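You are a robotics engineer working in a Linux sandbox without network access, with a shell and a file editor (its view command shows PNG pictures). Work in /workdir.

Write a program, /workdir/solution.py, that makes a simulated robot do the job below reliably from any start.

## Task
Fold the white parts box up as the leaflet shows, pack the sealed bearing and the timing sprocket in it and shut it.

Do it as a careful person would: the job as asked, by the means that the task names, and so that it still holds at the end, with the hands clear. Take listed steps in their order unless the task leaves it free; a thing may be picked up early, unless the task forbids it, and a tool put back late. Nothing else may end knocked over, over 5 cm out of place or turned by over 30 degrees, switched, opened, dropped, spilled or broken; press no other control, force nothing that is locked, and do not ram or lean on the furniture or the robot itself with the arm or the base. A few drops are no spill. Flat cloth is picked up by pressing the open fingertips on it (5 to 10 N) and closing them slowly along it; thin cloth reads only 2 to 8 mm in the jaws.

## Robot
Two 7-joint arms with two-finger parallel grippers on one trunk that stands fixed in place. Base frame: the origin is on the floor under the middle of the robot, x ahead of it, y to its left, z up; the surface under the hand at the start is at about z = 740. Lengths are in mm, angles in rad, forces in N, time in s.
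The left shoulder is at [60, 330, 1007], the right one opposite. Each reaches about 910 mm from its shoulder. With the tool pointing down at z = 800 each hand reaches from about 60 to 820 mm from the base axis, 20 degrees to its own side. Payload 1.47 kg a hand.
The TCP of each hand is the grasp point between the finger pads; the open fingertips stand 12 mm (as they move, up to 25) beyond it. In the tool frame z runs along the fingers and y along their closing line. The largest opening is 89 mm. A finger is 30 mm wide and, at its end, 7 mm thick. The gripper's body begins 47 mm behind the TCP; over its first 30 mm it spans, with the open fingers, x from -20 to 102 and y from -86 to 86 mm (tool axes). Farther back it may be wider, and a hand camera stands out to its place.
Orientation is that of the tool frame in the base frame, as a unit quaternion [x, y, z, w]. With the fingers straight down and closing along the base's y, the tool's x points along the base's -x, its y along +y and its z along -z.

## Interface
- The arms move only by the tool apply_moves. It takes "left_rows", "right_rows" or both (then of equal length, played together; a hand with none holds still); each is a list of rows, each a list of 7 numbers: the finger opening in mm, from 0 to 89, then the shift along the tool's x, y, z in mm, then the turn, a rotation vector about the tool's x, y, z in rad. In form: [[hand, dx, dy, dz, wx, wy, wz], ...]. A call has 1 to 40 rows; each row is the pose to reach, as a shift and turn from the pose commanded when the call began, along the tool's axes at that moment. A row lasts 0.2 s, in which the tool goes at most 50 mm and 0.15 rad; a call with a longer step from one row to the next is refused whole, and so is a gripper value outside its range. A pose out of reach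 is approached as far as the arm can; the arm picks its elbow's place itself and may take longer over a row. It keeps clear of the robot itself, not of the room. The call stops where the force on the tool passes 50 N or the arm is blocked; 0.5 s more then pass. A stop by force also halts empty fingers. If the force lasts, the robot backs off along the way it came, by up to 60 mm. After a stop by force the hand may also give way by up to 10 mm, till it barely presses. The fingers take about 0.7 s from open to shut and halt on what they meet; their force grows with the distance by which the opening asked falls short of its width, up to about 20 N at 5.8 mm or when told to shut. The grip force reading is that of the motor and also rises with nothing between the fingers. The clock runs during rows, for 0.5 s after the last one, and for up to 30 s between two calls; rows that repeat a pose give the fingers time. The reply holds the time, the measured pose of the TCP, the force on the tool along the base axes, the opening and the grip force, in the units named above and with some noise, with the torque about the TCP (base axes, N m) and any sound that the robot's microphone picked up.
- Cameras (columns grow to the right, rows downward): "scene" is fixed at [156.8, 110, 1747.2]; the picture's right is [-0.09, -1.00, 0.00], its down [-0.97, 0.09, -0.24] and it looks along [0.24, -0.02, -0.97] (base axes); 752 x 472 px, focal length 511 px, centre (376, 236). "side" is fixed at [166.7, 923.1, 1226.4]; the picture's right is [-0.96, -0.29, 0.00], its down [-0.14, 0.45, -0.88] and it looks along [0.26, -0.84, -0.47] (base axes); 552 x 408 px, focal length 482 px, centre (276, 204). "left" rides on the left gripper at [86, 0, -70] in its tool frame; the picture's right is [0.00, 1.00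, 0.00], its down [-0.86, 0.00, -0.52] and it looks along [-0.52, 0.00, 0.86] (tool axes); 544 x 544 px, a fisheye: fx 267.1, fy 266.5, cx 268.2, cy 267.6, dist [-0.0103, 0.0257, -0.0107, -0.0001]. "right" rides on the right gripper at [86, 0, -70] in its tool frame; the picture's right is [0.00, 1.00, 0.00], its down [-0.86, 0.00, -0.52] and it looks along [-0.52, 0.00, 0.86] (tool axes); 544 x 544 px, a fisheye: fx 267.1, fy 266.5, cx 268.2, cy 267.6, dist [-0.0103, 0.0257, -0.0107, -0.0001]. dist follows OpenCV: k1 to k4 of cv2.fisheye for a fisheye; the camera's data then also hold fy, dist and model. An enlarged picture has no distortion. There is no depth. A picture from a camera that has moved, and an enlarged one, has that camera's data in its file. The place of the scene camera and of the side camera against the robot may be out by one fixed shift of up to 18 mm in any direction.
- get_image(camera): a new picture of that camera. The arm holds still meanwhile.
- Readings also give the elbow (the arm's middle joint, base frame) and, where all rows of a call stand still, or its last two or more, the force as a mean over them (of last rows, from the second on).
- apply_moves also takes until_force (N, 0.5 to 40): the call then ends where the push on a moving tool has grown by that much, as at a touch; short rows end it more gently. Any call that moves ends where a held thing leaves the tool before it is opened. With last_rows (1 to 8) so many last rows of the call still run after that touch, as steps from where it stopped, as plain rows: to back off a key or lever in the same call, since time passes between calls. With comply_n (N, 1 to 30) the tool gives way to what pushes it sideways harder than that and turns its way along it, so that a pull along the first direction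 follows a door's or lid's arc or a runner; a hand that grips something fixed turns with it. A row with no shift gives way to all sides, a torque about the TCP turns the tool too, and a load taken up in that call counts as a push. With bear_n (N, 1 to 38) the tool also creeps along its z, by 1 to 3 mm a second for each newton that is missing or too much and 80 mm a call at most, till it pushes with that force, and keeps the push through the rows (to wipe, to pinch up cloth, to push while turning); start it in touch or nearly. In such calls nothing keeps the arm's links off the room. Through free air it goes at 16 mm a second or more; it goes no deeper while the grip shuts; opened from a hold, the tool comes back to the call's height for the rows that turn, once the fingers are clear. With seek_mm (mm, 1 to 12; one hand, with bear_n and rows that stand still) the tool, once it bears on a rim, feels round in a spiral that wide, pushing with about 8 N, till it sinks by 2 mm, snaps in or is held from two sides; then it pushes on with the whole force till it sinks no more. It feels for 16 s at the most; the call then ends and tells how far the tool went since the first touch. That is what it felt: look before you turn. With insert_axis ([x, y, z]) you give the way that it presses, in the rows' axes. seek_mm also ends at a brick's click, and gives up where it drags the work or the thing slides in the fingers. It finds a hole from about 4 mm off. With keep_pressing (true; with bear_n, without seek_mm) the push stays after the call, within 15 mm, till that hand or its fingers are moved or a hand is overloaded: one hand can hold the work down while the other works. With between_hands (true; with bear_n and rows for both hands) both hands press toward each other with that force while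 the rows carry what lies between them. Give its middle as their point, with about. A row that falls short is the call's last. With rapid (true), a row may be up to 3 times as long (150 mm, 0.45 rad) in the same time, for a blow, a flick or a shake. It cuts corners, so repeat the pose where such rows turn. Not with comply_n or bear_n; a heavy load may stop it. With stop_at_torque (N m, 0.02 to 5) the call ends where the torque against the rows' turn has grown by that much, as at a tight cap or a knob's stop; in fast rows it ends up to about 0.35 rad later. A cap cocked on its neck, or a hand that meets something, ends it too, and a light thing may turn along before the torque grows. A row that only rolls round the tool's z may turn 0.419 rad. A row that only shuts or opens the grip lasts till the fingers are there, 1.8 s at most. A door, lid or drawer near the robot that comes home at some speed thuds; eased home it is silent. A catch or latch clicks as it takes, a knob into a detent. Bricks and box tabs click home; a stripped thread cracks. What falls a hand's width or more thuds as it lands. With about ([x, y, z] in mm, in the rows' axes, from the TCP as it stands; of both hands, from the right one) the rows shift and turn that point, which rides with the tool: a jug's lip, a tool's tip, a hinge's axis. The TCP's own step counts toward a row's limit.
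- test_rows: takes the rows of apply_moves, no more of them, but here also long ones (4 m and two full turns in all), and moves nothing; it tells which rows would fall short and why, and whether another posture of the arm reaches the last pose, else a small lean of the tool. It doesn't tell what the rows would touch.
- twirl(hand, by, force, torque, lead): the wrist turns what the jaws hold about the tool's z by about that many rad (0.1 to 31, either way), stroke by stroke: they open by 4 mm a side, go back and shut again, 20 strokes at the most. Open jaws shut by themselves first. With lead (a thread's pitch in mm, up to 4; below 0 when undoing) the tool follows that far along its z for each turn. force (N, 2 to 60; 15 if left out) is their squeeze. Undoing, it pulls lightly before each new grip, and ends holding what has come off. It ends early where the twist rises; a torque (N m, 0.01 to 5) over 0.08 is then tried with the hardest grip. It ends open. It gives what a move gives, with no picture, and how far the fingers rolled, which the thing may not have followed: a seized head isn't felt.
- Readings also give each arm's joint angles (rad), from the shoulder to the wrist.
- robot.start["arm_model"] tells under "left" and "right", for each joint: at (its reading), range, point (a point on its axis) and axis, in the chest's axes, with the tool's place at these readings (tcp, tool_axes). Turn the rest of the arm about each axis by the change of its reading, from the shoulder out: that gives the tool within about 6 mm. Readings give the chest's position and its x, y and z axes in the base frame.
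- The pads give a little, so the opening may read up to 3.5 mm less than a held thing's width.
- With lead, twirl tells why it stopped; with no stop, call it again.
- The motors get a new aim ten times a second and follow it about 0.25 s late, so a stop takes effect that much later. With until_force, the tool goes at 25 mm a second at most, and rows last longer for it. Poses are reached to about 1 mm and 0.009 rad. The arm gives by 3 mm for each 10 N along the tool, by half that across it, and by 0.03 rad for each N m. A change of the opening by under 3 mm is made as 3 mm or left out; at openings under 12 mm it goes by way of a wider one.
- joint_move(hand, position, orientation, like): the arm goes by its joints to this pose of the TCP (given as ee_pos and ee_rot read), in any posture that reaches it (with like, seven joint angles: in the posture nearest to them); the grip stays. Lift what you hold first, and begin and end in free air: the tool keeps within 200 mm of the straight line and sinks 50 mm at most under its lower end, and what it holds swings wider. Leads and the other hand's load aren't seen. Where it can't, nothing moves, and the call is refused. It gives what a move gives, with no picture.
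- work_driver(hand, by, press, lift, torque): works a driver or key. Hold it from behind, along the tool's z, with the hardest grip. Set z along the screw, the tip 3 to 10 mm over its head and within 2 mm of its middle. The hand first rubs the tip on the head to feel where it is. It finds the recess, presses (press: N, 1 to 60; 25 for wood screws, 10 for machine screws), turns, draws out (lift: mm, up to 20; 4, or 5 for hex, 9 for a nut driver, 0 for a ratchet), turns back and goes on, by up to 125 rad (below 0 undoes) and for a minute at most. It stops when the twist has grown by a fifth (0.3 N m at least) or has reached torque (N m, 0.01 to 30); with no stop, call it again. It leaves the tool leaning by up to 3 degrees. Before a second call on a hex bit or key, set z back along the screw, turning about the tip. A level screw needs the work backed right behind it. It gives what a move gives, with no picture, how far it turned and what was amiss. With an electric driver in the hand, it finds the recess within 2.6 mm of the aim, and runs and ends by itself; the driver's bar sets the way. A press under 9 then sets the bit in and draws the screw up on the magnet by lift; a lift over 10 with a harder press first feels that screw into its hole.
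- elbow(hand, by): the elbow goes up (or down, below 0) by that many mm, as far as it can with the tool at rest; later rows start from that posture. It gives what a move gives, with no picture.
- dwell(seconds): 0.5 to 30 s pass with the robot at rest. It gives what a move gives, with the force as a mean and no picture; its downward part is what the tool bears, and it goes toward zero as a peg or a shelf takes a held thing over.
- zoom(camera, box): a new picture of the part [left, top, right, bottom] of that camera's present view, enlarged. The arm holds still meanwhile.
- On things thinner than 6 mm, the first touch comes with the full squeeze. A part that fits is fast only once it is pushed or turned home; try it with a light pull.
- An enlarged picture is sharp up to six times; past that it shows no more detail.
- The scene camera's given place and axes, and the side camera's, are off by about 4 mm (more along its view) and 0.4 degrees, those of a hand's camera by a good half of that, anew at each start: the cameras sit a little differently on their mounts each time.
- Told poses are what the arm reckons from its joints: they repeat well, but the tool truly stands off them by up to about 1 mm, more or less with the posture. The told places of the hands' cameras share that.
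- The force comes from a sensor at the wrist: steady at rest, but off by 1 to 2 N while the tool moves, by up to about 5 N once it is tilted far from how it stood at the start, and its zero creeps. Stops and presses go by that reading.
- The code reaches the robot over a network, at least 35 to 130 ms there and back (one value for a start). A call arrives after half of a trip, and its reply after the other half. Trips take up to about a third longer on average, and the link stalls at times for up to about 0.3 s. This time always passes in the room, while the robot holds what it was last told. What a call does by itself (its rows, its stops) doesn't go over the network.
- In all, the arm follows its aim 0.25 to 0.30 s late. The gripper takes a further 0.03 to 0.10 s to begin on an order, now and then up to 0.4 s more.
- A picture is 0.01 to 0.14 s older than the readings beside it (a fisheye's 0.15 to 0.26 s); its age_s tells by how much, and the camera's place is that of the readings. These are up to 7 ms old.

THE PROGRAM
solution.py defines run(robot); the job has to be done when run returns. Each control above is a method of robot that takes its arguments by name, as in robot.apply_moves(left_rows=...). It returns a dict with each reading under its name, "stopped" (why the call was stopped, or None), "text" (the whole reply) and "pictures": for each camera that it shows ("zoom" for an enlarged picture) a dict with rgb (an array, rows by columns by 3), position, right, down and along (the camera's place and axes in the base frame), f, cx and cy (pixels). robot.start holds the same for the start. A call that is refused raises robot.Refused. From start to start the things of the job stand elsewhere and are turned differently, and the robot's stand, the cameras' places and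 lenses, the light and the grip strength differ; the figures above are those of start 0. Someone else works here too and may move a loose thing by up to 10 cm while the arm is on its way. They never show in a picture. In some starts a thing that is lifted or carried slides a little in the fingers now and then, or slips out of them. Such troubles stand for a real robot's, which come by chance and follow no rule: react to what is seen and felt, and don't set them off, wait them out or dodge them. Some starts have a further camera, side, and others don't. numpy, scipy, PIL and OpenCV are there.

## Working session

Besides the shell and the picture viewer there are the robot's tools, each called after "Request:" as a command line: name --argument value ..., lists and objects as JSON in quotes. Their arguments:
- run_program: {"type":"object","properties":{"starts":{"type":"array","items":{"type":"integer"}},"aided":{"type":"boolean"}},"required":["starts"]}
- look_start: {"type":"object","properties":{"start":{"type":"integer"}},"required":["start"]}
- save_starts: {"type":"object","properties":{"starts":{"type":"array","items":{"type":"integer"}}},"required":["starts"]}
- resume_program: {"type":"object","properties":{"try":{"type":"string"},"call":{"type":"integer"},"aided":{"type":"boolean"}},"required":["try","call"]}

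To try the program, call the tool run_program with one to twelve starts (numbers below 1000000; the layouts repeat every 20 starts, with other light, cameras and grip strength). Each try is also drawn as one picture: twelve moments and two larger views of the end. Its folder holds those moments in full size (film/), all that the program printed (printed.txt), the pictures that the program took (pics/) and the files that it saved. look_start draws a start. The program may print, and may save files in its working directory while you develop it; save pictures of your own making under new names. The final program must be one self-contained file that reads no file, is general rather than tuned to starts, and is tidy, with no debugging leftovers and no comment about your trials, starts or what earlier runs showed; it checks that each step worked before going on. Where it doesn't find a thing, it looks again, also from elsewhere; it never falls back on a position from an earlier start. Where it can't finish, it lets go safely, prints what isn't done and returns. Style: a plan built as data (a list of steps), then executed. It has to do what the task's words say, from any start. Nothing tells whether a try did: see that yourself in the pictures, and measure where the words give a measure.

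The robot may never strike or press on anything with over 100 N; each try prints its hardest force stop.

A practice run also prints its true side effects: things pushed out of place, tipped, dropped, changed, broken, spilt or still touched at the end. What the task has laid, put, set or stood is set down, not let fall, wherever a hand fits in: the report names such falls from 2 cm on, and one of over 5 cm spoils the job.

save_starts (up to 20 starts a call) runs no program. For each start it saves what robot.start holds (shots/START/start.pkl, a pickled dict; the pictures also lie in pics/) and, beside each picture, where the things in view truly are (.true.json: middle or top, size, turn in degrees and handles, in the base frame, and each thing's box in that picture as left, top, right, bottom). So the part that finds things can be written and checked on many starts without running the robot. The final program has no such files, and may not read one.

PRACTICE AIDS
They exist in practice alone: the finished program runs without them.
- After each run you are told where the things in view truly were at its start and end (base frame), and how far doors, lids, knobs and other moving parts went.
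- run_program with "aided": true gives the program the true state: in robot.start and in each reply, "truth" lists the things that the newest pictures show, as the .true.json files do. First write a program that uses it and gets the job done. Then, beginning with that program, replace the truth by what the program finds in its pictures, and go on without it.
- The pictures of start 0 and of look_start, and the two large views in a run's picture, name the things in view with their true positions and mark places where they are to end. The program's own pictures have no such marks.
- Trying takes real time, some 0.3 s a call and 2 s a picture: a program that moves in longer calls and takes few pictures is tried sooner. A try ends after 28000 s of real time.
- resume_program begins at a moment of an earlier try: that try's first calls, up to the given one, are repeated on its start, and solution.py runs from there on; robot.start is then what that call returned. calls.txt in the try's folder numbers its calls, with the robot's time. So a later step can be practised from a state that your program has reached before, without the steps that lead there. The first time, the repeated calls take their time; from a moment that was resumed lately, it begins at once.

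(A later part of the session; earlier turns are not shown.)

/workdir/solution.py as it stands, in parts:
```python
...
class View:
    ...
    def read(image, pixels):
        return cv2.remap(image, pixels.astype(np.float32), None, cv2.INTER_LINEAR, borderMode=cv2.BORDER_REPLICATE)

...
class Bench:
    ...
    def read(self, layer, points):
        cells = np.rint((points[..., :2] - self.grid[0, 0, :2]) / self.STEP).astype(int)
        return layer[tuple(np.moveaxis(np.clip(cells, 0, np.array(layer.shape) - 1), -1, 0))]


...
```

Request:
resume_program --try "082_start61" --call 275 --aided true

```text
start 61: the program ran to its end; ended at 641 s after 108 calls; force stops 0; side effects: none; picture: runs/085_start61/film.png
truly, at the start (base frame, mm): white parts box middle [394.0, 214.0, 741.0], turned 22.0 degrees; sealed bearing middle [283.0, -21.0, 749.0], turned 126.0 degrees; white parts box inside top [393.0, 216.0, 743.0], turned 22.0 degrees; timing sprocket middle [432.0, -149.0, 750.0], turned -154.0 degrees; white parts box back wall middle [350.0, 323.0, 741.0], turned to -0.0 degrees (shut 90.0, open 0.0); white parts box right back ear middle [453.0, 365.0, 741.0], turned to 0.0 degrees (shut 90.0, open 0.0); white parts box right side middle [498.0, 256.0, 741.0], turned to 0.0 degrees (shut 90.0, open 0.0); white parts box left back ear middle [246.0, 280.0, 741.0], turned to 0.0 degrees (shut 90.0, open 0.0); white parts box left side middle [290.0, 172.0, 741.0], turned to 0.0 degrees (shut 90.0, open 0.0); white parts box lid middle [307.0, 427.0, 741.0], turned to 0.0 degrees (shut 90.0, open 0.0); white parts box right lid wing middle [401.0, 468.0, 741.0], turned to 0.0 degrees (shut 90.0, open 0.0); white parts box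 front wall middle [438.0, 106.0, 741.0], turned to -0.0 degrees (shut 90.0, open 0.0); white parts box right front ear middle [542.0, 148.0, 741.0], turned to -0.0 degrees (shut 90.0, open 0.0); white parts box wall top middle [449.0, 79.0, 741.0], turned to -0.0 degrees (shut 90.0, open 0.0); white parts box left lid wing middle [212.0, 391.0, 741.0], turned to 0.0 degrees (shut 90.0, open 0.0); white parts box left front ear middle [334.0, 63.0, 741.0], turned to -0.0 degrees (shut 90.0, open 0.0)
truly, at the end (base frame, mm): white parts box middle [394.0, 10.0, 741.0], turned 1.0 degrees; sealed bearing middle [292.0, -268.0, 749.0], turned 125.0 degrees; white parts box inside top [394.0, 12.0, 743.0], turned 1.0 degrees; timing sprocket middle [478.0, -267.0, 750.0], turned -154.0 degrees; white parts box wall top middle [395.0, -78.0, 793.0], turned to 87.5 degrees (shut 90.0, open 0.0); white parts box left front ear middle [338.0, -79.0, 767.0], turned to 89.6 degrees (shut 90.0, open 0.0); white parts box front wall middle [395.0, -81.0, 767.0], turned to 89.4 degrees (shut 90.0, open 0.0); white parts box inner wall middle [395.0, -74.0, 768.0], turned to 91.6 degrees (shut 90.0, open 0.0); white parts box right front ear middle [453.0, -77.0, 767.0], turned to 89.6 degrees (shut 90.0, open 0.0); white parts box lid flap middle [390.0, 347.0, 742.0], turned to 0.0 degrees (shut 90.0, open 0.0); white parts box left side middle [308.0, 9.0, 767.0], turned to 89.4 degrees (shut 90.0, open 0.0); white parts box lid middle [391.0, 240.0, 742.0], turned to -0.0 degrees (shut 90.0, open 0.0); white parts box left lid wing middle [289.0, 242.0, 742.0], turned to 0.0 degrees (shut 90.0, open 0.0); white parts box right side middle [481.0, 12.0, 767.0], turned to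 89.1 degrees (shut 90.0, open 0.0); white parts box right lid wing middle [493.0, 244.0, 742.0], turned to 0.1 degrees (shut 90.0, open 0.0); white parts box left back ear middle [335.0, 98.0, 767.0], turned to 89.4 degrees (shut 90.0, open 0.0)
truly, parts that move: white parts box back wall turns from 90 (shut) to 0 (open) degrees: -0 at the start, -0.1 to -0 on the way, 0 at the end; white parts box right back ear turns from 90 (shut) to 0 (open) degrees: 0 at the start, -19.4 to 170.6 on the way, 89.2 at the end; white parts box right side turns from 90 (shut) to 0 (open) degrees: 0 at the start, 0 to 143.2 on the way, 89.1 at the end; white parts box left back ear turns from 90 (shut) to 0 (open) degrees: 0 at the start, -24.6 to 171.2 on the way, 89.4 at the end; white parts box left side turns from 90 (shut) to 0 (open) degrees: 0 at the start, 0 to 145 on the way, 89.4 at the end; white parts box lid turns from 90 (shut) to 0 (open) degrees: 0 at the start, 0 to 0.1 on the way, -0 at the end; white parts box right lid wing turns from 90 (shut) to 0 (open) degrees: 0 at the start, 0 to 0.1 on the way, 0.1 at the end; white parts box front wall turns from 90 (shut) to 0 (open) degrees: -0 at the start, -0 to 90.6 on the way, 89.4 at the end
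The box is folded, packed and shut.
```

```bash
cd /workdir/dev; grep -E 'top|flat|over|hook|true|TROUBLE|click' ../runs/085_start61/log.txt | sed 's/L \[.*w0 R/R/' | cut -c1-170; ./mk "PEEKS=False" "HOLD=True"
```

```text
   top | R [  1.  -72.6  60.5] F[0.6 0.6 4. ] w0 | S-=86 S+=85 Ef-=96 Ef+=99 Eb-=89 Eb+=89 F=89 T=70 I=10 W+?1 [-3.2  3.6] 0
   flat | R [ -1.  -76.6  51.6] F[ 3.3  1.8 23. ] w0 | S-=90 S+=90 Ef-=89 Ef+=91 Eb-=89 Eb+=89 F=84 T=95 I=8 W+?1 [-3.2  3.6] 0
   over | R [  0.1 -31.4  56.4] F[-0.  -0.3  0.6] w0 | S-=88 S+=88 Ef-=93 Ef+=96 Eb-=89 Eb+=89 F=90 T=82 I=6 W+?1 [-3.4  3.6] 0
   hook | R [  0.2 -38.5  26. ] F[-0.2  0.9  4.4] w0 | S-=90 S+=91 Ef-=93 Ef+=93 Eb-=89 Eb+=89 F=91 T=98 I=35 W+?1 [-3.4  3.6] 0
   true [397.3   9.9   0.4] S-=86 S+=85 Ef-=89 Ef+=88 Eb-=89 Eb+?88 F=50 T=55 I=14 b[-107.4 -277.1    9. ] s[  78.6 -277.5   10. ] tilt 0
== roll the inner wall down till its tabs click t=544 call=319
  MSG stopped in row 4 (right hand): the held thing left the tool; the commanded pose is now the measured one
  MSG stopped in row 3 (right hand): the held thing left the tool; the commanded pose is now the measured one
  MSG stopped in row 4 (right hand): the held thing left the tool; the commanded pose is now the measured one
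  MSG heard: click, click
   true [394.2  10.4   0.7] S-=89 S+=89 Ef-=90 Ef+=90 Eb-=89 Eb+?87 F=89 T=88 I=92 b[-105.5 -277.1    9. ] s[  80.5 -278.3   10. ] tilt 0
```

```bash
cd /workdir/dev; cat eyes.py
```

```text
# ---------------------------------------------------------------- pictures

PARTS = {"bearing": 18.0, "sprocket": 10.0}    # the height at which each part's marks are looked for
WOOD_BLUE = 0.64    # blue over red of the bench, with the card taken as white
GRIPPER_ROW = 283   # the shut fingers show in a wedge below this row of a hand's picture


class Camera:
    """What is learned about a hand's camera: its mount's shift and turn, and how white looks in it."""

    def __init__(self):
        self.mount, self.tint = np.zeros(6), None


class View:
    """A picture from a hand's fisheye camera."""

    def __init__(self, picture, camera):
        self.picture, self.camera, self.mount = picture, camera, camera.mount
        self.axes = np.array([picture[name] for name in ("right", "down", "along")])
        rgb = cv2.GaussianBlur(np.asarray(picture["rgb"], np.float32), (0, 0), 0.6)
        pixels = rgb[:GRIPPER_ROW].reshape(-1, 3)
        white = pixels[pixels[:, 2] >= np.percentile(pixels[:, 2], 96)].mean(0)
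        if camera.tint is None:
            camera.tint = white / white[0]
        self.colours = rgb / (camera.tint * white[0])
        self.whiteness = (self.colours[..., 2] - WOOD_BLUE * self.colours[..., 0]) / (1 - WOOD_BLUE)

    def eye(self):
        return self.picture["position"] + self.mount[:3] @ self.axes

    def project(self, points):
        picture = self.picture
        ray = (points - self.eye()) @ (cv2.Rodrigues(np.radians(self.mount[3:]))[0] @ self.axes).T
        off = np.maximum(np.hypot(ray[..., 0], ray[..., 1]), 1e-9)
        angle = np.arctan2(off, ray[..., 2])
        bent = angle * np.polyval([*picture["dist"][::-1], 1], angle ** 2)
        return ray[..., :2] * (bent / off)[..., None] * (picture["f"], picture["fy"]) + (picture["cx"], picture["cy"])

    def shows(self, pixels):
        u, v = pixels[..., 0], pixels[..., 1]
        middle = np.hypot(u - self.picture["cx"], v - self.picture["cy"])
        lowest = GRIPPER_ROW + np.clip(1.3 * (abs(u - self.picture["cx"]) - 25), 0, 110)
        return (u > 3) & (u < self.colours.shape[1] - 4) & (v > 3) & (v < lowest) & (middle < 295)

    @staticmethod
    def read(image, pixels):
        return cv2.remap(image, pixels.astype(np.float32), None, cv2.INTER_LINEAR, borderMode=cv2.BORDER_REPLICATE)

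    def outline(self, box):
        """The edge points at which white card should end here: their numbers, pixels and outward normals."""
        points, tangents = box.edges()
        pixels, eye = self.project(points), self.eye()
        index = np.flatnonzero(self.shows(pixels))
        points, pixels = points[index], pixels[index]
        aside = np.cross(points - eye, tangents[index])
        aside /= np.linalg.norm(aside, axis=1)[:, None]
        depth, white = (np.reshape(each, (3, -1)) for each in
                        box.cast(eye, np.vstack([points, points - 1.2 * aside, points + 1.2 * aside])))
        keep = (depth[0] > 0.997) & (white[1] != white[2])
        along = self.project(points + tangents[index]) - pixels
        normals = along[:, ::-1] * (1, -1) / np.linalg.norm(along, axis=1)[:, None]
        normals *= (np.sign(np.sum(normals * (self.project(points + aside) - pixels), 1)) * (2 * white[1] - 1))[:, None]
        return index[keep], pixels[keep], normals[keep]

    def drops(self, pixels, normals, offsets):
        """How much the whiteness falls across each edge point, at these offsets along its normal."""
        if not len(pixels):
            return np.zeros((0, len(offsets)))
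        places = pixels[:, None] + normals[:, None] * offsets[:, None]
        ahead, beside = 1.1 * normals[:, None], normals[:, None, ::-1] * (1, -1)
        inside, outside = (np.mean([self.read(self.whiteness, places + side * ahead + step * beside)
                                    for step in (-1.3, 0, 1.3)], 0) for side in (-1, 1))
        return (inside - outside) / (np.maximum(np.maximum(inside, outside), 0) + 0.25)

    def match(self, box, span):
        """Pair the outline with the nearest strong edges of the picture, `span` pixels off at most."""
        index, pixels, normals = self.outline(box)
        offsets = np.arange(-span, span + 0.1, 0.25)
        drops = self.drops(pixels, normals, offsets)
        best = (drops * (1 - 0.4 * (offsets / span) ** 2)).argmax(1)
        keep = drops[np.arange(len(best)), best] > 0.18
        return index[keep], (pixels + normals * offsets[best][:, None])[keep], normals[keep]


def refine(views, box, spans, loose=(), calibrate=False):
    """Fit the box's place and folds (mainly the loose ones), or else its place and the cameras' mounts."""
    mounts = list({view.camera: view.mount for view in views}.values()) if calibrate else []
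    free = 3 if calibrate else len(NAMES) + 2
    guess = np.r_[box.numbers()[:free], np.zeros(6 * len(mounts))]
    slack = np.r_[[100.0] * 3, [6.0 if name in loose else 0.6 for name in NAMES[1:free - 2]],
                  np.tile([2.0] * 3 + [0.3] * 3, len(mounts))]
    numbers = np.concatenate([box.numbers()[:free], *mounts])

    def placed(numbers):
        for mount, values in zip(mounts, numbers[free:].reshape(-1, 6)):
            mount[:] = values
        return Box.of(np.r_[numbers[:free], box.numbers()[free:]])

    def misses(numbers):
        points = placed(numbers).edges()[0]
        return np.concatenate([np.sum((view.project(points[index]) - pixels) * normals, 1)
                               for view, (index, pixels, normals) in zip(views, matches)])

    for span in spans:
        matches = [view.match(placed(numbers), span) for view in views]
        miss = misses(numbers)
        jacobian = np.column_stack([misses(numbers + step) - miss for step in np.eye(len(numbers)) / 100]) * 100
        step = np.zeros(len(numbers))
        for width in (span, span / 2, span / 4, span / 4):
            weighted = jacobian.T / (1 + ((miss + jacobian @ step) / width) ** 2)
            step = np.linalg.solve(weighted @ jacobian + np.diag(slack ** -2),
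                                   (guess - numbers) / slack ** 2 - weighted @ miss)
        numbers = numbers + step
        numbers[3:free] = np.maximum(numbers[3:free], LEAST_FOLDS[:free - 3])
    return placed(numbers)


def evidence(views, box, span=0.8):
    """For every edge point that should show: its panel, and how many pixels off it does show (inf if not)."""
    owners, misses, offsets = [], [], np.arange(-span, span + 0.1, 0.8)
    for view in views:
        index, pixels, normals = view.outline(box)
        owners.append(OWNER[index])
        misses.append(np.where(view.drops(pixels, normals, offsets) > 0.18, abs(offsets), np.inf).min(1))
    return np.concatenate(owners), np.concatenate(misses)


def agreement(views, box):
    """The share of the box's outline that the pictures bear out."""
    misses = evidence(views, box)[1]
    return np.isfinite(misses).sum() / max(len(misses), 100)


def bench_grid(middle, half, step, z):
    x, y = (np.arange(-size, size + 1, step) + centre for centre, size in zip(middle, half))
    return np.stack(np.meshgrid(x, y, [z], indexing="ij"), -1)[:, :, 0]


def from_above(view, grid):
    """The picture's colours on a level grid, and where it shows that grid."""
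    pixels = view.project(grid)
    return view.read(view.colours, pixels), view.shows(pixels)


def is_card(colours):
    return (colours[..., 2] > 0.82 * colours[..., 0]) & (colours[..., 2] > 0.45)


def is_wood(colours):
    return (abs(colours[..., 2] / (colours[..., 0] + 0.01) - WOOD_BLUE) < 0.09) & (colours[..., 0] > 0.22)


def search(views, box, reach, turn):
    """Find the box within `reach` mm and `turn` degrees by the shape of its white area."""
    step, half = 4, 400
    middle = box.origin[:2]
    near, wide = (bench_grid(middle, (size, size), step, TABLE_Z + CARD) for size in (half, half + reach))
    turns, scores = np.arange(-turn, turn + 1, 3), 0
    for view in views:
        colours, shown = from_above(view, wide)
        seen = (np.where(is_card(colours), 1, -1) * shown).astype(np.float32)
        shape = np.isfinite(box.cast(view.eye(), near.reshape(-1, 3))[0]).reshape(near.shape[:2]).astype(np.float32)
        shape = 2 * shape - cv2.dilate(shape, np.ones((11, 11)))
        pivot = (half / step, half / step)
        scores += np.array([cv2.matchTemplate(seen, cv2.warpAffine(
            shape, cv2.getRotationMatrix2D(pivot, float(angle), 1), shape.shape), cv2.TM_CCORR) for angle in turns])
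    best, row, column = np.unravel_index(scores.argmax(), scores.shape)
    return Box(*(middle - reach + step * vec(row, column)), box.yaw + turns[best], box.folds)


def judge(views, place):
    """A measure of how well a box at about this place explains the pictures, by its edges and its area."""
    grid = bench_grid(place.point((0, 80, 0))[:2], (200, 340), 6, TABLE_Z)
    cells = []
    for view in views:
        colours, shown = from_above(view, grid)
        worth = (1.0 * is_card(colours) - is_wood(colours)) * shown
        cells.append((view.eye(), grid[worth != 0], worth[worth != 0]))

    def merit(box):
        edges = np.sum(np.maximum(1 - evidence(views, box, 2.4)[1] / 4, -0.5))
        return edges + sum(worth @ np.isfinite(box.cast(eye, points)[0]) for eye, points, worth in cells)
    return merit


def track(views, box, before, after):
    """The box as the pictures show it, or None. Some folds may be anywhere from `before` to `after`."""
    def fitted(boxes, loose):
        return [refine(views, box, (10, 6, 4, 2.5, 2, 2), loose) for box in boxes]
    ends = [box.folded(after), box] if after else [box]
    places = fitted(ends, ())
    if max(agreement(views, place) for place in places) < 0.7:
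        places += fitted([search(views, end, 140, 30) for end in ends], ())
    place = max(places, key=lambda place: np.isfinite(evidence(views, place)[1]).sum())
    merit = judge(views, place)
    way = [place.folded({name: before[name] + share * (after[name] - before[name]) for name in after})
           for share in np.linspace(0, 1, 16 * bool(after))]
    found = max(fitted([place.folded(end.folds) for end in ends] + sorted(way, key=merit)[-2:], after), key=merit)
    return found if agreement(views, found) > 0.7 else None


def ring(inner, outer, step):
    """A kernel that takes the mean between two radii."""
    reach = np.arange(-40, 40 + step / 2, step)
    radius = np.hypot(*np.meshgrid(reach, reach))
    kernel = ((radius >= inner) & (radius <= outer)).astype(np.float32)
    return kernel / kernel.sum()


def likeness(view, name, grid, step, box):
    """How much each point of the grid looks like the middle of the part, and how well it is seen."""
    colours, shown = from_above(view, grid)
    coarse = grid[::4, ::4]
    unhidden = np.float32(box.cast(view.eye(), coarse.reshape(-1, 3))[0] > 1).reshape(coarse.shape[:2])
    red, green, blue = np.moveaxis(colours, -1, 0)

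    def mean(image, inner, outer):
        return cv2.filter2D(image.astype(np.float32), -1, ring(inner, outer, step))
    seal = (red - 1.84 * green + 0.84 * blue) * 5    # the bearing's red seal; nil for wood and for grey
    score = (mean(seal, 13, 20) - np.maximum(mean(seal, 0, 8), mean(seal, 26, 32))) / (mean(red, 31, 39) + 0.05)
    if name == "sprocket":
        dark = np.clip((blue / (red + 0.01) - 0.7) / 0.2, 0, 1) * np.clip((0.6 - red) / 0.15, 0, 1)
        score = mean(dark, 0, 23) - 1.5 * mean(dark, 31, 39) - np.clip(score, 0, 1)
    unhidden = mean(cv2.resize(unhidden, shown.shape[::-1]), 0, 25)
    return score, (mean(shown, 0, 30) > 0.97) * ((unhidden + 0.1) / np.linalg.norm(grid - view.eye(), axis=-1)) ** 4


def find_part(views, name, middle, half, box, bench):
    """The part's middle, if it lies within `half` of `middle` and on the bench, or else None."""
    step = 2
    grid = bench_grid(middle, np.add(half, 40), step, TABLE_Z + PARTS[name] + 1)
    scores, weights = np.moveaxis([likeness(view, name, grid, step, box) for view in views], 1, 0)
    score = np.sum(scores * weights, 0) / (np.sum(weights, 0) + 1e-30) * np.all(abs(grid[..., :2] - middle) <= half, -1)
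    score *= bench.read(bench.inside, grid) > 5
    best = np.unravel_index(score.argmax(), score.shape)
    SCORES[name] = score[best], (score * (np.linalg.norm(grid - grid[best], axis=-1) > 45)).max()
    if score[best] < 0.5:
        return None
    return grid[(score > 0.85 * score[best]) & (np.linalg.norm(grid - grid[best], axis=-1) < 15)].mean(0)[:2]


class Bench:
    """A map of the bench: how far each point lies inside its rim, and from what stands on it."""

    STEP = 4

    def __init__(self, views, box):
        self.grid = bench_grid((500, 0), (440, 720), self.STEP, TABLE_Z)
        wood, seen = np.zeros((2, *self.grid.shape[:2]), bool)
        for view in views:
            colours, shown = from_above(view, self.grid)
            wood |= shown & is_wood(cv2.blur(colours, (2, 2)))
            seen |= shown
        wood = cv2.morphologyEx(wood.astype(np.uint8), cv2.MORPH_OPEN, np.ones((5, 5)))
        _, labels, stats, _ = cv2.connectedComponentsWithStats(wood)
        wood = (stats[:, cv2.CC_STAT_AREA] > 1500)[labels] & (wood > 0)
        top = cv2.fillConvexPoly(np.zeros(wood.shape, np.uint8), cv2.convexHull(cv2.findNonZero(np.uint8(wood))), 1)
        other = top & np.uint8(seen & ~wood & (box.distance(self.grid) > 14))
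        _, labels, stats, _ = cv2.connectedComponentsWithStats(cv2.morphologyEx(other, cv2.MORPH_OPEN, np.ones((9, 9))))
        taken = np.uint8((stats[:, cv2.CC_STAT_AREA] > 700)[labels] & (labels > 0))
        self.inside = self.distance(top) - self.distance(1 - top)
        self.room = self.distance(1 - taken)

    def distance(self, mask):
        return cv2.distanceTransform(mask, cv2.DIST_L2, 5) * self.STEP

    def read(self, layer, points):
        cells = np.rint((points[..., :2] - self.grid[0, 0, :2]) / self.STEP).astype(int)
        return layer[tuple(np.moveaxis(np.clip(cells, 0, np.array(layer.shape) - 1), -1, 0))]
```

```bash
cd /workdir/dev; ./mkfinal; cd ..; python3 -m py_compile solution.py; wc -l solution.py; awk 'length>120{print FILENAME": "FNR": "length}' solution.py; python3 -m pyflakes solution.py 2>&1 | head; grep -nE 'LOG|PEEK|SCORES|truth|open\(|print\(' solution.py; python3 - <<'E'
import ast,re,collections
s=open('/workdir/solution.py').read(); t=ast.parse(s)
names=collections.Counter(re.findall(r'[A-Za-z_]\w*',s))
for n in ast.walk(t):
    if isinstance(n,(ast.FunctionDef,ast.ClassDef)) and names[n.name]<2: print('unused def',n.name)
    if isinstance(n,ast.FunctionDef):
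        st={x.id for x in ast.walk(n) if isinstance(x,ast.Name) and isinstance(x.ctx,ast.Store)}|{a.arg for a in n.args.args}
        ld={x.id for x in ast.walk(n) if isinstance(x,ast.Name) and isinstance(x.ctx,ast.Load)}
        if st-ld-{'_','self'}: print('unused in',n.name,st-ld)
for n in t.body:
    if isinstance(n,ast.Assign):
        for x in ast.walk(n.targets[0]):
            if isinstance(x,ast.Name) and names[x.id]<2: print('unused const',x.id)
E
```

```text
1448 solution.py
python3.13: No module named pyflakes
1445:            print(f"Could not {step.what}: {trouble}.")
1446:            print("Not done:", "; ".join(left.what for left in PLAN[index:]))
1448:    print("The box is folded, packed and shut.")
unused def run
```

Request:
run_program --starts '[100,101,102,103,104,105,106,107,108,109]' --aided false

```text
start 100: the program ran to its end; ended at 1161 s after 632 calls; force stops 0; side effects: none; picture: runs/086_start100/film.png
truly, at the start (base frame, mm): white parts box middle [485.0, 130.0, 741.0], turned 24.0 degrees; sealed bearing middle [466.0, -147.0, 749.0], turned -23.0 degrees; white parts box inside top [484.0, 132.0, 743.0], turned 24.0 degrees; timing sprocket middle [294.0, -72.0, 750.0], turned 38.0 degrees; white parts box back wall middle [438.0, 238.0, 741.0], turned to -0.0 degrees (shut 90.0, open 0.0); white parts box left front ear middle [429.0, -22.0, 741.0], turned to -0.0 degrees (shut 90.0, open 0.0); white parts box left back ear middle [335.0, 192.0, 741.0], turned to 0.0 degrees (shut 90.0, open 0.0); white parts box left side middle [382.0, 85.0, 741.0], turned to 0.0 degrees (shut 90.0, open 0.0); white parts box inner wall middle [555.0, -29.0, 741.0], turned to 0.0 degrees (shut 90.0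, open 0.0); white parts box wall top middle [544.0, -3.0, 741.0], turned to -0.0 degrees (shut 90.0, open 0.0); white parts box right back ear middle [540.0, 282.0, 741.0], turned to 0.0 degrees (shut 90.0, open 0.0); white parts box right side middle [587.0, 175.0, 741.0], turned to 0.0 degrees (shut 90.0, open 0.0); white parts box lid middle [393.0, 340.0, 741.0], turned to 0.0 degrees (shut 90.0, open 0.0); white parts box front wall middle [532.0, 23.0, 741.0], turned to -0.0 degrees (shut 90.0, open 0.0); white parts box left lid wing middle [298.0, 302.0, 741.0], turned to 0.0 degrees (shut 90.0, open 0.0); white parts box right lid wing middle [485.0, 384.0, 741.0], turned to 0.0 degrees (shut 90.0, open 0.0)
truly, at the end (base frame, mm): white parts box middle [453.0, -93.0, 741.0], turned 1.0 degrees; sealed bearing middle [420.0, -93.0, 752.0], turned 34.0 degrees; white parts box inside top [453.0, -91.0, 743.0], turned 1.0 degrees; timing sprocket middle [488.0, -91.0, 753.0], turned 38.0 degrees; white parts box wall top middle [455.0, -181.0, 793.0], turned to 89.8 degrees (shut 90.0, open 0.0); white parts box left front ear middle [398.0, -182.0, 767.0], turned to 89.6 degrees (shut 90.0, open 0.0); white parts box front wall middle [455.0, -185.0, 767.0], turned to 89.4 degrees (shut 90.0, open 0.0); white parts box lid flap middle [455.0, -173.0, 769.0], turned to 86.5 degrees (shut 90.0, open 0.0); white parts box inner wall middle [455.0, -177.0, 767.0], turned to 89.4 degrees (shut 90.0, open 0.0); white parts box left lid wing middle [374.0, -90.0, 771.0], turned to 96.4 degrees (shut 90.0, open 0.0); white parts box lid middle [453.0, -86.0, 791.0], turned to 93.2 degrees (shut 90.0, open 0.0); white parts box left side middle [367.0, -94.0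, 767.0], turned to 89.5 degrees (shut 90.0, open 0.0); white parts box right front ear middle [513.0, -180.0, 767.0], turned to 89.6 degrees (shut 90.0, open 0.0); white parts box right lid wing middle [533.0, -87.0, 771.0], turned to 97.7 degrees (shut 90.0, open 0.0); white parts box left back ear middle [394.0, -5.0, 767.0], turned to 89.4 degrees (shut 90.0, open 0.0); white parts box right side middle [540.0, -91.0, 767.0], turned to 89.4 degrees (shut 90.0, open 0.0)
truly, parts that move: white parts box back wall turns from 90 (shut) to 0 (open) degrees: -0 at the start, -0.1 to 89.5 on the way, 87.6 at the end; white parts box left front ear turns from 90 (shut) to 0 (open) degrees: -0 at the start, -24.5 to 170 on the way, 89.6 at the end; white parts box left back ear turns from 90 (shut) to 0 (open) degrees: 0 at the start, -24.5 to 171.1 on the way, 89.4 at the end; white parts box left side turns from 90 (shut) to 0 (open) degrees: 0 at the start, 0 to 145 on the way, 89.5 at the end; white parts box inner wall turns from 90 (shut) to 0 (open) degrees: 0 at the start, 0 to 108.2 on the way, 89.4 at the end; white parts box wall top turns from 90 (shut) to 0 (open) degrees: -0 at the start, -0 to 98.3 on the way, 89.8 at the end; white parts box right back ear turns from 90 (shut) to 0 (open) degrees: 0 at the start, -18.4 to 170.9 on the way, 89.4 at the end; white parts box right side turns from 90 (shut) to 0 (open) degrees: 0 at the start, 0 to 142.8 on the way, 89.4 at the end
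The box is folded, packed and shut.

start 101: the program ran to its end; ended at 1140 s after 657 calls; force stops 0; side effects: none; picture: runs/086_start101/film.png
truly, at the start (base frame, mm): white parts box middle [394.0, 214.0, 741.0], turned 22.0 degrees; sealed bearing middle [283.0, -21.0, 749.0], turned 126.0 degrees; white parts box inside top [393.0, 216.0, 743.0], turned 22.0 degrees; timing sprocket middle [432.0, -149.0, 750.0], turned -154.0 degrees; white parts box right back ear middle [453.0, 365.0, 741.0], turned to 0.0 degrees (shut 90.0, open 0.0); white parts box back wall middle [350.0, 323.0, 741.0], turned to -0.0 degrees (shut 90.0, open 0.0); white parts box right lid wing middle [401.0, 468.0, 741.0], turned to 0.0 degrees (shut 90.0, open 0.0); white parts box lid middle [307.0, 427.0, 741.0], turned to 0.0 degrees (shut 90.0, open 0.0); white parts box right side middle [498.0, 256.0, 741.0], turned to 0.0 degrees (shut 90.0, open 0.0); white parts box left back ear middle [246.0, 280.0, 741.0], turned to 0.0 degrees (shut 90.0, open 0.0); white parts box left lid wing middle [212.0, 391.0, 741.0], turned to 0.0 degrees (shut 90.0, open 0.0); white parts box left side middle [290.0, 172.0, 741.0], turned to 0.0 degrees (shut 90.0, open 0.0); white parts box lid flap middle [267.0, 526.0, 741.0], turned to 0.0 degrees (shut 90.0, open 0.0); white parts box right front ear middle [542.0, 148.0, 741.0], turned to -0.0 degrees (shut 90.0, open 0.0); white parts box front wall middle [438.0, 106.0, 741.0], turned to -0.0 degrees (shut 90.0, open 0.0); white parts box wall top middle [449.0, 79.0, 741.0], turned to -0.0 degrees (shut 90.0, open 0.0)
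truly, at the end (base frame, mm): white parts box middle [400.0, -93.0, 741.0], turned 1.0 degrees; sealed bearing middle [366.0, -93.0, 752.0], turned 161.0 degrees; white parts box inside top [400.0, -91.0, 743.0], turned 1.0 degrees; timing sprocket middle [433.0, -92.0, 753.0], turned -96.0 degrees; white parts box wall top middle [401.0, -181.0, 793.0], turned to 89.1 degrees (shut 90.0, open 0.0); white parts box left front ear middle [344.0, -182.0, 767.0], turned to 89.6 degrees (shut 90.0, open 0.0); white parts box front wall middle [402.0, -184.0, 767.0], turned to 89.4 degrees (shut 90.0, open 0.0); white parts box lid flap middle [401.0, -173.0, 769.0], turned to 86.5 degrees (shut 90.0, open 0.0); white parts box inner wall middle [401.0, -177.0, 767.0], turned to 90.1 degrees (shut 90.0, open 0.0); white parts box lid middle [400.0, -85.0, 791.0], turned to 93.3 degrees (shut 90.0, open 0.0); white parts box right front ear middle [459.0, -180.0, 767.0], turned to 89.6 degrees (shut 90.0, open 0.0); white parts box left lid wing middle [320.0, -90.0, 771.0], turned to 96.2 degrees (shut 90.0, open 0.0); white parts box left side middle [313.0, -94.0, 767.0], turned to 89.4 degrees (shut 90.0, open 0.0); white parts box right lid wing middle [480.0, -87.0, 771.0], turned to 97.3 degrees (shut 90.0, open 0.0); white parts box right side middle [487.0, -91.0, 767.0], turned to 89.4 degrees (shut 90.0, open 0.0); white parts box left back ear middle [341.0, -5.0, 767.0], turned to 89.4 degrees (shut 90.0, open 0.0)
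truly, parts that move: white parts box right back ear turns from 90 (shut) to 0 (open) degrees: 0 at the start, -20.8 to 171.4 on the way, 89.5 at the end; white parts box back wall turns from 90 (shut) to 0 (open) degrees: -0 at the start, -0.1 to 89.6 on the way, 87.6 at the end; white parts box right lid wing turns from 90 (shut) to 0 (open) degrees: 0 at the start, 0 to 172 on the way, 97.3 at the end; white parts box lid turns from 90 (shut) to 0 (open) degrees: 0 at the start, -1.7 to 93.3 on the way, 93.3 at the end; white parts box right side turns from 90 (shut) to 0 (open) degrees: 0 at the start, 0 to 143.7 on the way, 89.4 at the end; white parts box left back ear turns from 90 (shut) to 0 (open) degrees: 0 at the start, -24.8 to 169.9 on the way, 89.4 at the end; white parts box left lid wing turns from 90 (shut) to 0 (open) degrees: 0 at the start, 0 to 170.1 on the way, 96.2 at the end; white parts box left side turns from 90 (shut) to 0 (open) degrees: 0 at the start, 0 to 145.1 on the way, 89.4 at the end
The box is folded, packed and shut.

start 102: the program ran to its end; ended at 1127 s after 599 calls; force stops 0; side effects: none; picture: runs/086_start102/film.png
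truly, at the start (base frame, mm): white parts box middle [522.0, -58.0, 741.0], turned 9.0 degrees; sealed bearing middle [656.0, -306.0, 749.0], turned 4.0 degrees; white parts box inside top [522.0, -56.0, 743.0], turned 9.0 degrees; timing sprocket middle [668.0, -232.0, 750.0], turned -91.0 degrees; white parts box back wall middle [503.0, 58.0, 741.0], turned to -0.0 degrees (shut 90.0, open 0.0); white parts box left back ear middle [393.0, 40.0, 741.0], turned to 0.0 degrees (shut 90.0, open 0.0); white parts box lid middle [485.0, 169.0, 741.0], turned to 0.0 degrees (shut 90.0, open 0.0); white parts box left lid wing middle [384.0, 156.0, 741.0], turned to 0.0 degrees (shut 90.0, open 0.0); white parts box left side middle [411.0, -76.0, 741.0], turned to 0.0 degrees (shut 90.0, open 0.0); white parts box right back ear middle [614.0, 76.0, 741.0], turned to 0.0 degrees (shut 90.0, open 0.0); white parts box left front ear middle [430.0, -192.0, 741.0], turned to -0.0 degrees (shut 90.0, open 0.0); white parts box right lid wing middle [585.0, 188.0, 741.0], turned to 0.0 degrees (shut 90.0, open 0.0); white parts box right side middle [633.0, -40.0, 741.0], turned to 0.0 degrees (shut 90.0, open 0.0); white parts box inner wall middle [550.0, -230.0, 741.0], turned to 0.0 degrees (shut 90.0, open 0.0); white parts box wall top middle [545.0, -202.0, 741.0], turned to -0.0 degrees (shut 90.0, open 0.0); white parts box lid flap middle [468.0, 275.0, 741.0], turned to 0.0 degrees (shut 90.0, open 0.0)
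truly, at the end (base frame, mm): white parts box middle [513.0, -92.0, 741.0], turned 0.0 degrees; sealed bearing middle [478.0, -91.0, 752.0], turned 23.0 degrees; white parts box inside top [513.0, -90.0, 743.0], turned 0.0 degrees; timing sprocket middle [547.0, -91.0, 753.0], turned -72.0 degrees; white parts box wall top middle [513.0, -181.0, 793.0], turned to 89.5 degrees (shut 90.0, open 0.0); white parts box left front ear middle [456.0, -181.0, 767.0], turned to 89.6 degrees (shut 90.0, open 0.0); white parts box lid flap middle [513.0, -172.0, 769.0], turned to 86.7 degrees (shut 90.0, open 0.0); white parts box front wall middle [513.0, -184.0, 767.0], turned to 89.4 degrees (shut 90.0, open 0.0); white parts box inner wall middle [513.0, -177.0, 767.0], turned to 89.7 degrees (shut 90.0, open 0.0); white parts box lid middle [512.0, -85.0, 791.0], turned to 93.0 degrees (shut 90.0, open 0.0); white parts box left lid wing middle [433.0, -89.0, 772.0], turned to 96.1 degrees (shut 90.0, open 0.0); white parts box left side middle [426.0, -93.0, 767.0], turned to 89.4 degrees (shut 90.0, open 0.0); white parts box right front ear middle [571.0, -180.0, 767.0], turned to 89.6 degrees (shut 90.0, open 0.0); white parts box right lid wing middle [592.0, -88.0, 772.0], turned to 97.9 degrees (shut 90.0, open 0.0); white parts box right side middle [599.0, -91.0, 767.0], turned to 89.4 degrees (shut 90.0, open 0.0); white parts box left back ear middle [454.0, -4.0, 767.0], turned to 89.5 degrees (shut 90.0, open 0.0)
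truly, parts that move: white parts box back wall turns from 90 (shut) to 0 (open) degrees: -0 at the start, -0.1 to 90 on the way, 87.6 at the end; white parts box left back ear turns from 90 (shut) to 0 (open) degrees: 0 at the start, -25.9 to 171.6 on the way, 89.5 at the end; white parts box lid turns from 90 (shut) to 0 (open) degrees: 0 at the start, -1.7 to 93 on the way, 93 at the end; white parts box left lid wing turns from 90 (shut) to 0 (open) degrees: 0 at the start, 0 to 169.3 on the way, 96.1 at the end; white parts box left side turns from 90 (shut) to 0 (open) degrees: 0 at the start, 0 to 145.5 on the way, 89.4 at the end; white parts box right back ear turns from 90 (shut) to 0 (open) degrees: 0 at the start, -20.7 to 170.7 on the way, 89.5 at the end; white parts box left front ear turns from 90 (shut) to 0 (open) degrees: -0 at the start, -25.9 to 170.1 on the way, 89.6 at the end; white parts box right lid wing turns from 90 (shut) to 0 (open) degrees: 0 at the start, 0 to 172 on the way, 97.9 at the end
The box is folded, packed and shut.

start 103: the program ran to its end; ended at 1203 s after 646 calls; force stops 1, the hardest at 60 N; side effects: none; picture: runs/086_start103/film.png
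truly, at the start (base frame, mm): white parts box middle [470.0, 31.0, 741.0], turned 22.0 degrees; sealed bearing middle [275.0, -210.0, 749.0], turned 142.0 degrees; white parts box inside top [469.0, 33.0, 743.0], turned 22.0 degrees; timing sprocket middle [545.0, -210.0, 750.0], turned -62.0 degrees; white parts box inner wall middle [535.0, -131.0, 741.0], turned to 0.0 degrees (shut 90.0, open 0.0); white parts box wall top middle [525.0, -104.0, 741.0], turned to -0.0 degrees (shut 90.0, open 0.0); white parts box left front ear middle [410.0, -120.0, 741.0], turned to -0.0 degrees (shut 90.0, open 0.0); white parts box front wall middle [514.0, -78.0, 741.0], turned to -0.0 degrees (shut 90.0, open 0.0); white parts box left back ear middle [322.0, 97.0, 741.0], turned to 0.0 degrees (shut 90.0, open 0.0); white parts box back wall middle [426.0, 140.0, 741.0], turned to -0.0 degrees (shut 90.0, open 0.0); white parts box left lid wing middle [288.0, 209.0, 741.0], turned to 0.0 degrees (shut 90.0, open 0.0); white parts box lid middle [384.0, 244.0, 741.0], turned to 0.0 degrees (shut 90.0, open 0.0); white parts box left side middle [366.0, -11.0, 741.0], turned to 0.0 degrees (shut 90.0, open 0.0); white parts box right front ear middle [618.0, -36.0, 741.0], turned to -0.0 degrees (shut 90.0, open 0.0); white parts box right back ear middle [530.0, 181.0, 741.0], turned to 0.0 degrees (shut 90.0, open 0.0); white parts box right lid wing middle [477.0, 285.0, 741.0], turned to 0.0 degrees (shut 90.0, open 0.0)
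truly, at the end (base frame, mm): white parts box middle [455.0, -92.0, 741.0], turned 1.0 degrees; sealed bearing middle [420.0, -93.0, 752.0], turned 143.0 degrees; white parts box inside top [455.0, -90.0, 743.0], turned 1.0 degrees; timing sprocket middle [488.0, -91.0, 753.0], turned -3.0 degrees; white parts box wall top middle [457.0, -180.0, 793.0], turned to 90.3 degrees (shut 90.0, open 0.0); white parts box left front ear middle [399.0, -182.0, 767.0], turned to 89.6 degrees (shut 90.0, open 0.0); white parts box front wall middle [457.0, -184.0, 767.0], turned to 89.4 degrees (shut 90.0, open 0.0); white parts box lid flap middle [457.0, -172.0, 769.0], turned to 86.5 degrees (shut 90.0, open 0.0); white parts box inner wall middle [457.0, -177.0, 767.0], turned to 88.9 degrees (shut 90.0, open 0.0); white parts box left lid wing middle [375.0, -90.0, 771.0], turned to 96.0 degrees (shut 90.0, open 0.0); white parts box lid middle [454.0, -85.0, 791.0], turned to 93.2 degrees (shut 90.0, open 0.0); white parts box left side middle [368.0, -94.0, 767.0], turned to 89.5 degrees (shut 90.0, open 0.0); white parts box right front ear middle [514.0, -179.0, 767.0], turned to 89.6 degrees (shut 90.0, open 0.0); white parts box right lid wing middle [534.0, -86.0, 771.0], turned to 97.8 degrees (shut 90.0, open 0.0); white parts box left back ear middle [394.0, -5.0, 767.0], turned to 89.4 degrees (shut 90.0, open 0.0); white parts box right side middle [541.0, -90.0, 767.0], turned to 89.4 degrees (shut 90.0, open 0.0)
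truly, parts that move: white parts box inner wall turns from 90 (shut) to 0 (open) degrees: 0 at the start, 0 to 108.9 on the way, 88.9 at the end; white parts box wall top turns from 90 (shut) to 0 (open) degrees: -0 at the start, -0 to 97.4 on the way, 90.3 at the end; white parts box left front ear turns from 90 (shut) to 0 (open) degrees: -0 at the start, -25.9 to 170.1 on the way, 89.6 at the end; white parts box front wall turns from 90 (shut) to 0 (open) degrees: -0 at the start, -0 to 101.8 on the way, 89.4 at the end; white parts box left back ear turns from 90 (shut) to 0 (open) degrees: 0 at the start, -25.8 to 171.1 on the way, 89.4 at the end; white parts box back wall turns from 90 (shut) to 0 (open) degrees: -0 at the start, -0.1 to 90.1 on the way, 87.6 at the end; white parts box left lid wing turns from 90 (shut) to 0 (open) degrees: 0 at the start, 0 to 168.9 on the way, 96 at the end; white parts box lid turns from 90 (shut) to 0 (open) degrees: 0 at the start, -1.8 to 93.2 on the way, 93.2 at the end
The box is folded, packed and shut.

start 104: the program ran to its end; ended at 1110 s after 600 calls; force stops 0; side effects: none; picture: runs/086_start104/film.png
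truly, at the start (base frame, mm): white parts box middle [394.0, 109.0, 741.0], turned -4.0 degrees; sealed bearing middle [436.0, -235.0, 749.0], turned -146.0 degrees; white parts box inside top [395.0, 111.0, 743.0], turned -4.0 degrees; timing sprocket middle [522.0, -245.0, 750.0], turned 61.0 degrees; white parts box right side middle [506.0, 102.0, 741.0], turned to 0.0 degrees (shut 90.0, open 0.0); white parts box right front ear middle [499.0, -15.0, 741.0], turned to -0.0 degrees (shut 90.0, open 0.0); white parts box front wall middle [387.0, -8.0, 741.0], turned to -0.0 degrees (shut 90.0, open 0.0); white parts box wall top middle [386.0, -37.0, 741.0], turned to -0.0 degrees (shut 90.0, open 0.0); white parts box right back ear middle [513.0, 219.0, 741.0], turned to 0.0 degrees (shut 90.0, open 0.0); white parts box back wall middle [402.0, 226.0, 741.0], turned to -0.0 degrees (shut 90.0, open 0.0); white parts box inner wall middle [384.0, -65.0, 741.0], turned to 0.0 degrees (shut 90.0, open 0.0); white parts box left side middle [283.0, 116.0, 741.0], turned to -0.0 degrees (shut 90.0, open 0.0); white parts box left front ear middle [275.0, -2.0, 741.0], turned to -0.0 degrees (shut 90.0, open 0.0); white parts box left back ear middle [290.0, 232.0, 741.0], turned to 0.0 degrees (shut 90.0, open 0.0); white parts box right lid wing middle [511.0, 335.0, 741.0], turned to 0.0 degrees (shut 90.0, open 0.0); white parts box lid middle [409.0, 338.0, 741.0], turned to 0.0 degrees (shut 90.0, open 0.0)
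truly, at the end (base frame, mm): white parts box middle [457.0, -110.0, 741.0], turned 8.0 degrees; sealed bearing middle [423.0, -115.0, 752.0], turned -52.0 degrees; white parts box inside top [456.0, -108.0, 743.0], turned 8.0 degrees; timing sprocket middle [490.0, -105.0, 753.0], turned 153.0 degrees; white parts box wall top middle [469.0, -198.0, 793.0], turned to 90.1 degrees (shut 90.0, open 0.0); white parts box left front ear middle [412.0, -205.0, 767.0], turned to 89.6 degrees (shut 90.0, open 0.0); white parts box left lid wing middle [377.0, -117.0, 771.0], turned to 96.7 degrees (shut 90.0, open 0.0); white parts box lid flap middle [467.0, -189.0, 769.0], turned to 86.5 degrees (shut 90.0, open 0.0); white parts box left side middle [371.0, -122.0, 767.0], turned to 89.6 degrees (shut 90.0, open 0.0); white parts box front wall middle [469.0, -201.0, 767.0], turned to 89.4 degrees (shut 90.0, open 0.0); white parts box inner wall middle [468.0, -194.0, 767.0], turned to 89.1 degrees (shut 90.0, open 0.0); white parts box lid middle [456.0, -103.0, 791.0], turned to 93.2 degrees (shut 90.0, open 0.0); white parts box right front ear middle [525.0, -190.0, 767.0], turned to 89.6 degrees (shut 90.0, open 0.0); white parts box left back ear middle [387.0, -30.0, 767.0], turned to 89.4 degrees (shut 90.0, open 0.0); white parts box right lid wing middle [535.0, -95.0, 771.0], turned to 97.8 degrees (shut 90.0, open 0.0); white parts box right side middle [543.0, -98.0, 767.0], turned to 89.4 degrees (shut 90.0, open 0.0)
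truly, parts that move: white parts box right side turns from 90 (shut) to 0 (open) degrees: 0 at the start, 0 to 143.9 on the way, 89.4 at the end; white parts box right front ear turns from 90 (shut) to 0 (open) degrees: -0 at the start, -21.3 to 171.8 on the way, 89.6 at the end; white parts box front wall turns from 90 (shut) to 0 (open) degrees: -0 at the start, -0 to 90.6 on the way, 89.4 at the end; white parts box wall top turns from 90 (shut) to 0 (open) degrees: -0 at the start, -0 to 98.4 on the way, 90.1 at the end; white parts box right back ear turns from 90 (shut) to 0 (open) degrees: 0 at the start, -21.3 to 171 on the way, 89.4 at the end; white parts box back wall turns from 90 (shut) to 0 (open) degrees: -0 at the start, -0.1 to 90.3 on the way, 87.6 at the end; white parts box inner wall turns from 90 (shut) to 0 (open) degrees: 0 at the start, 0 to 107.8 on the way, 89.1 at the end; white parts box left side turns from 90 (shut) to 0 (open) degrees: -0 at the start, -0 to 145.6 on the way, 89.6 at the end
The box is folded, packed and shut.

start 105: the program ran to its end; ended at 1138 s after 649 calls; force stops 0; side effects: none; picture: runs/086_start105/film.png
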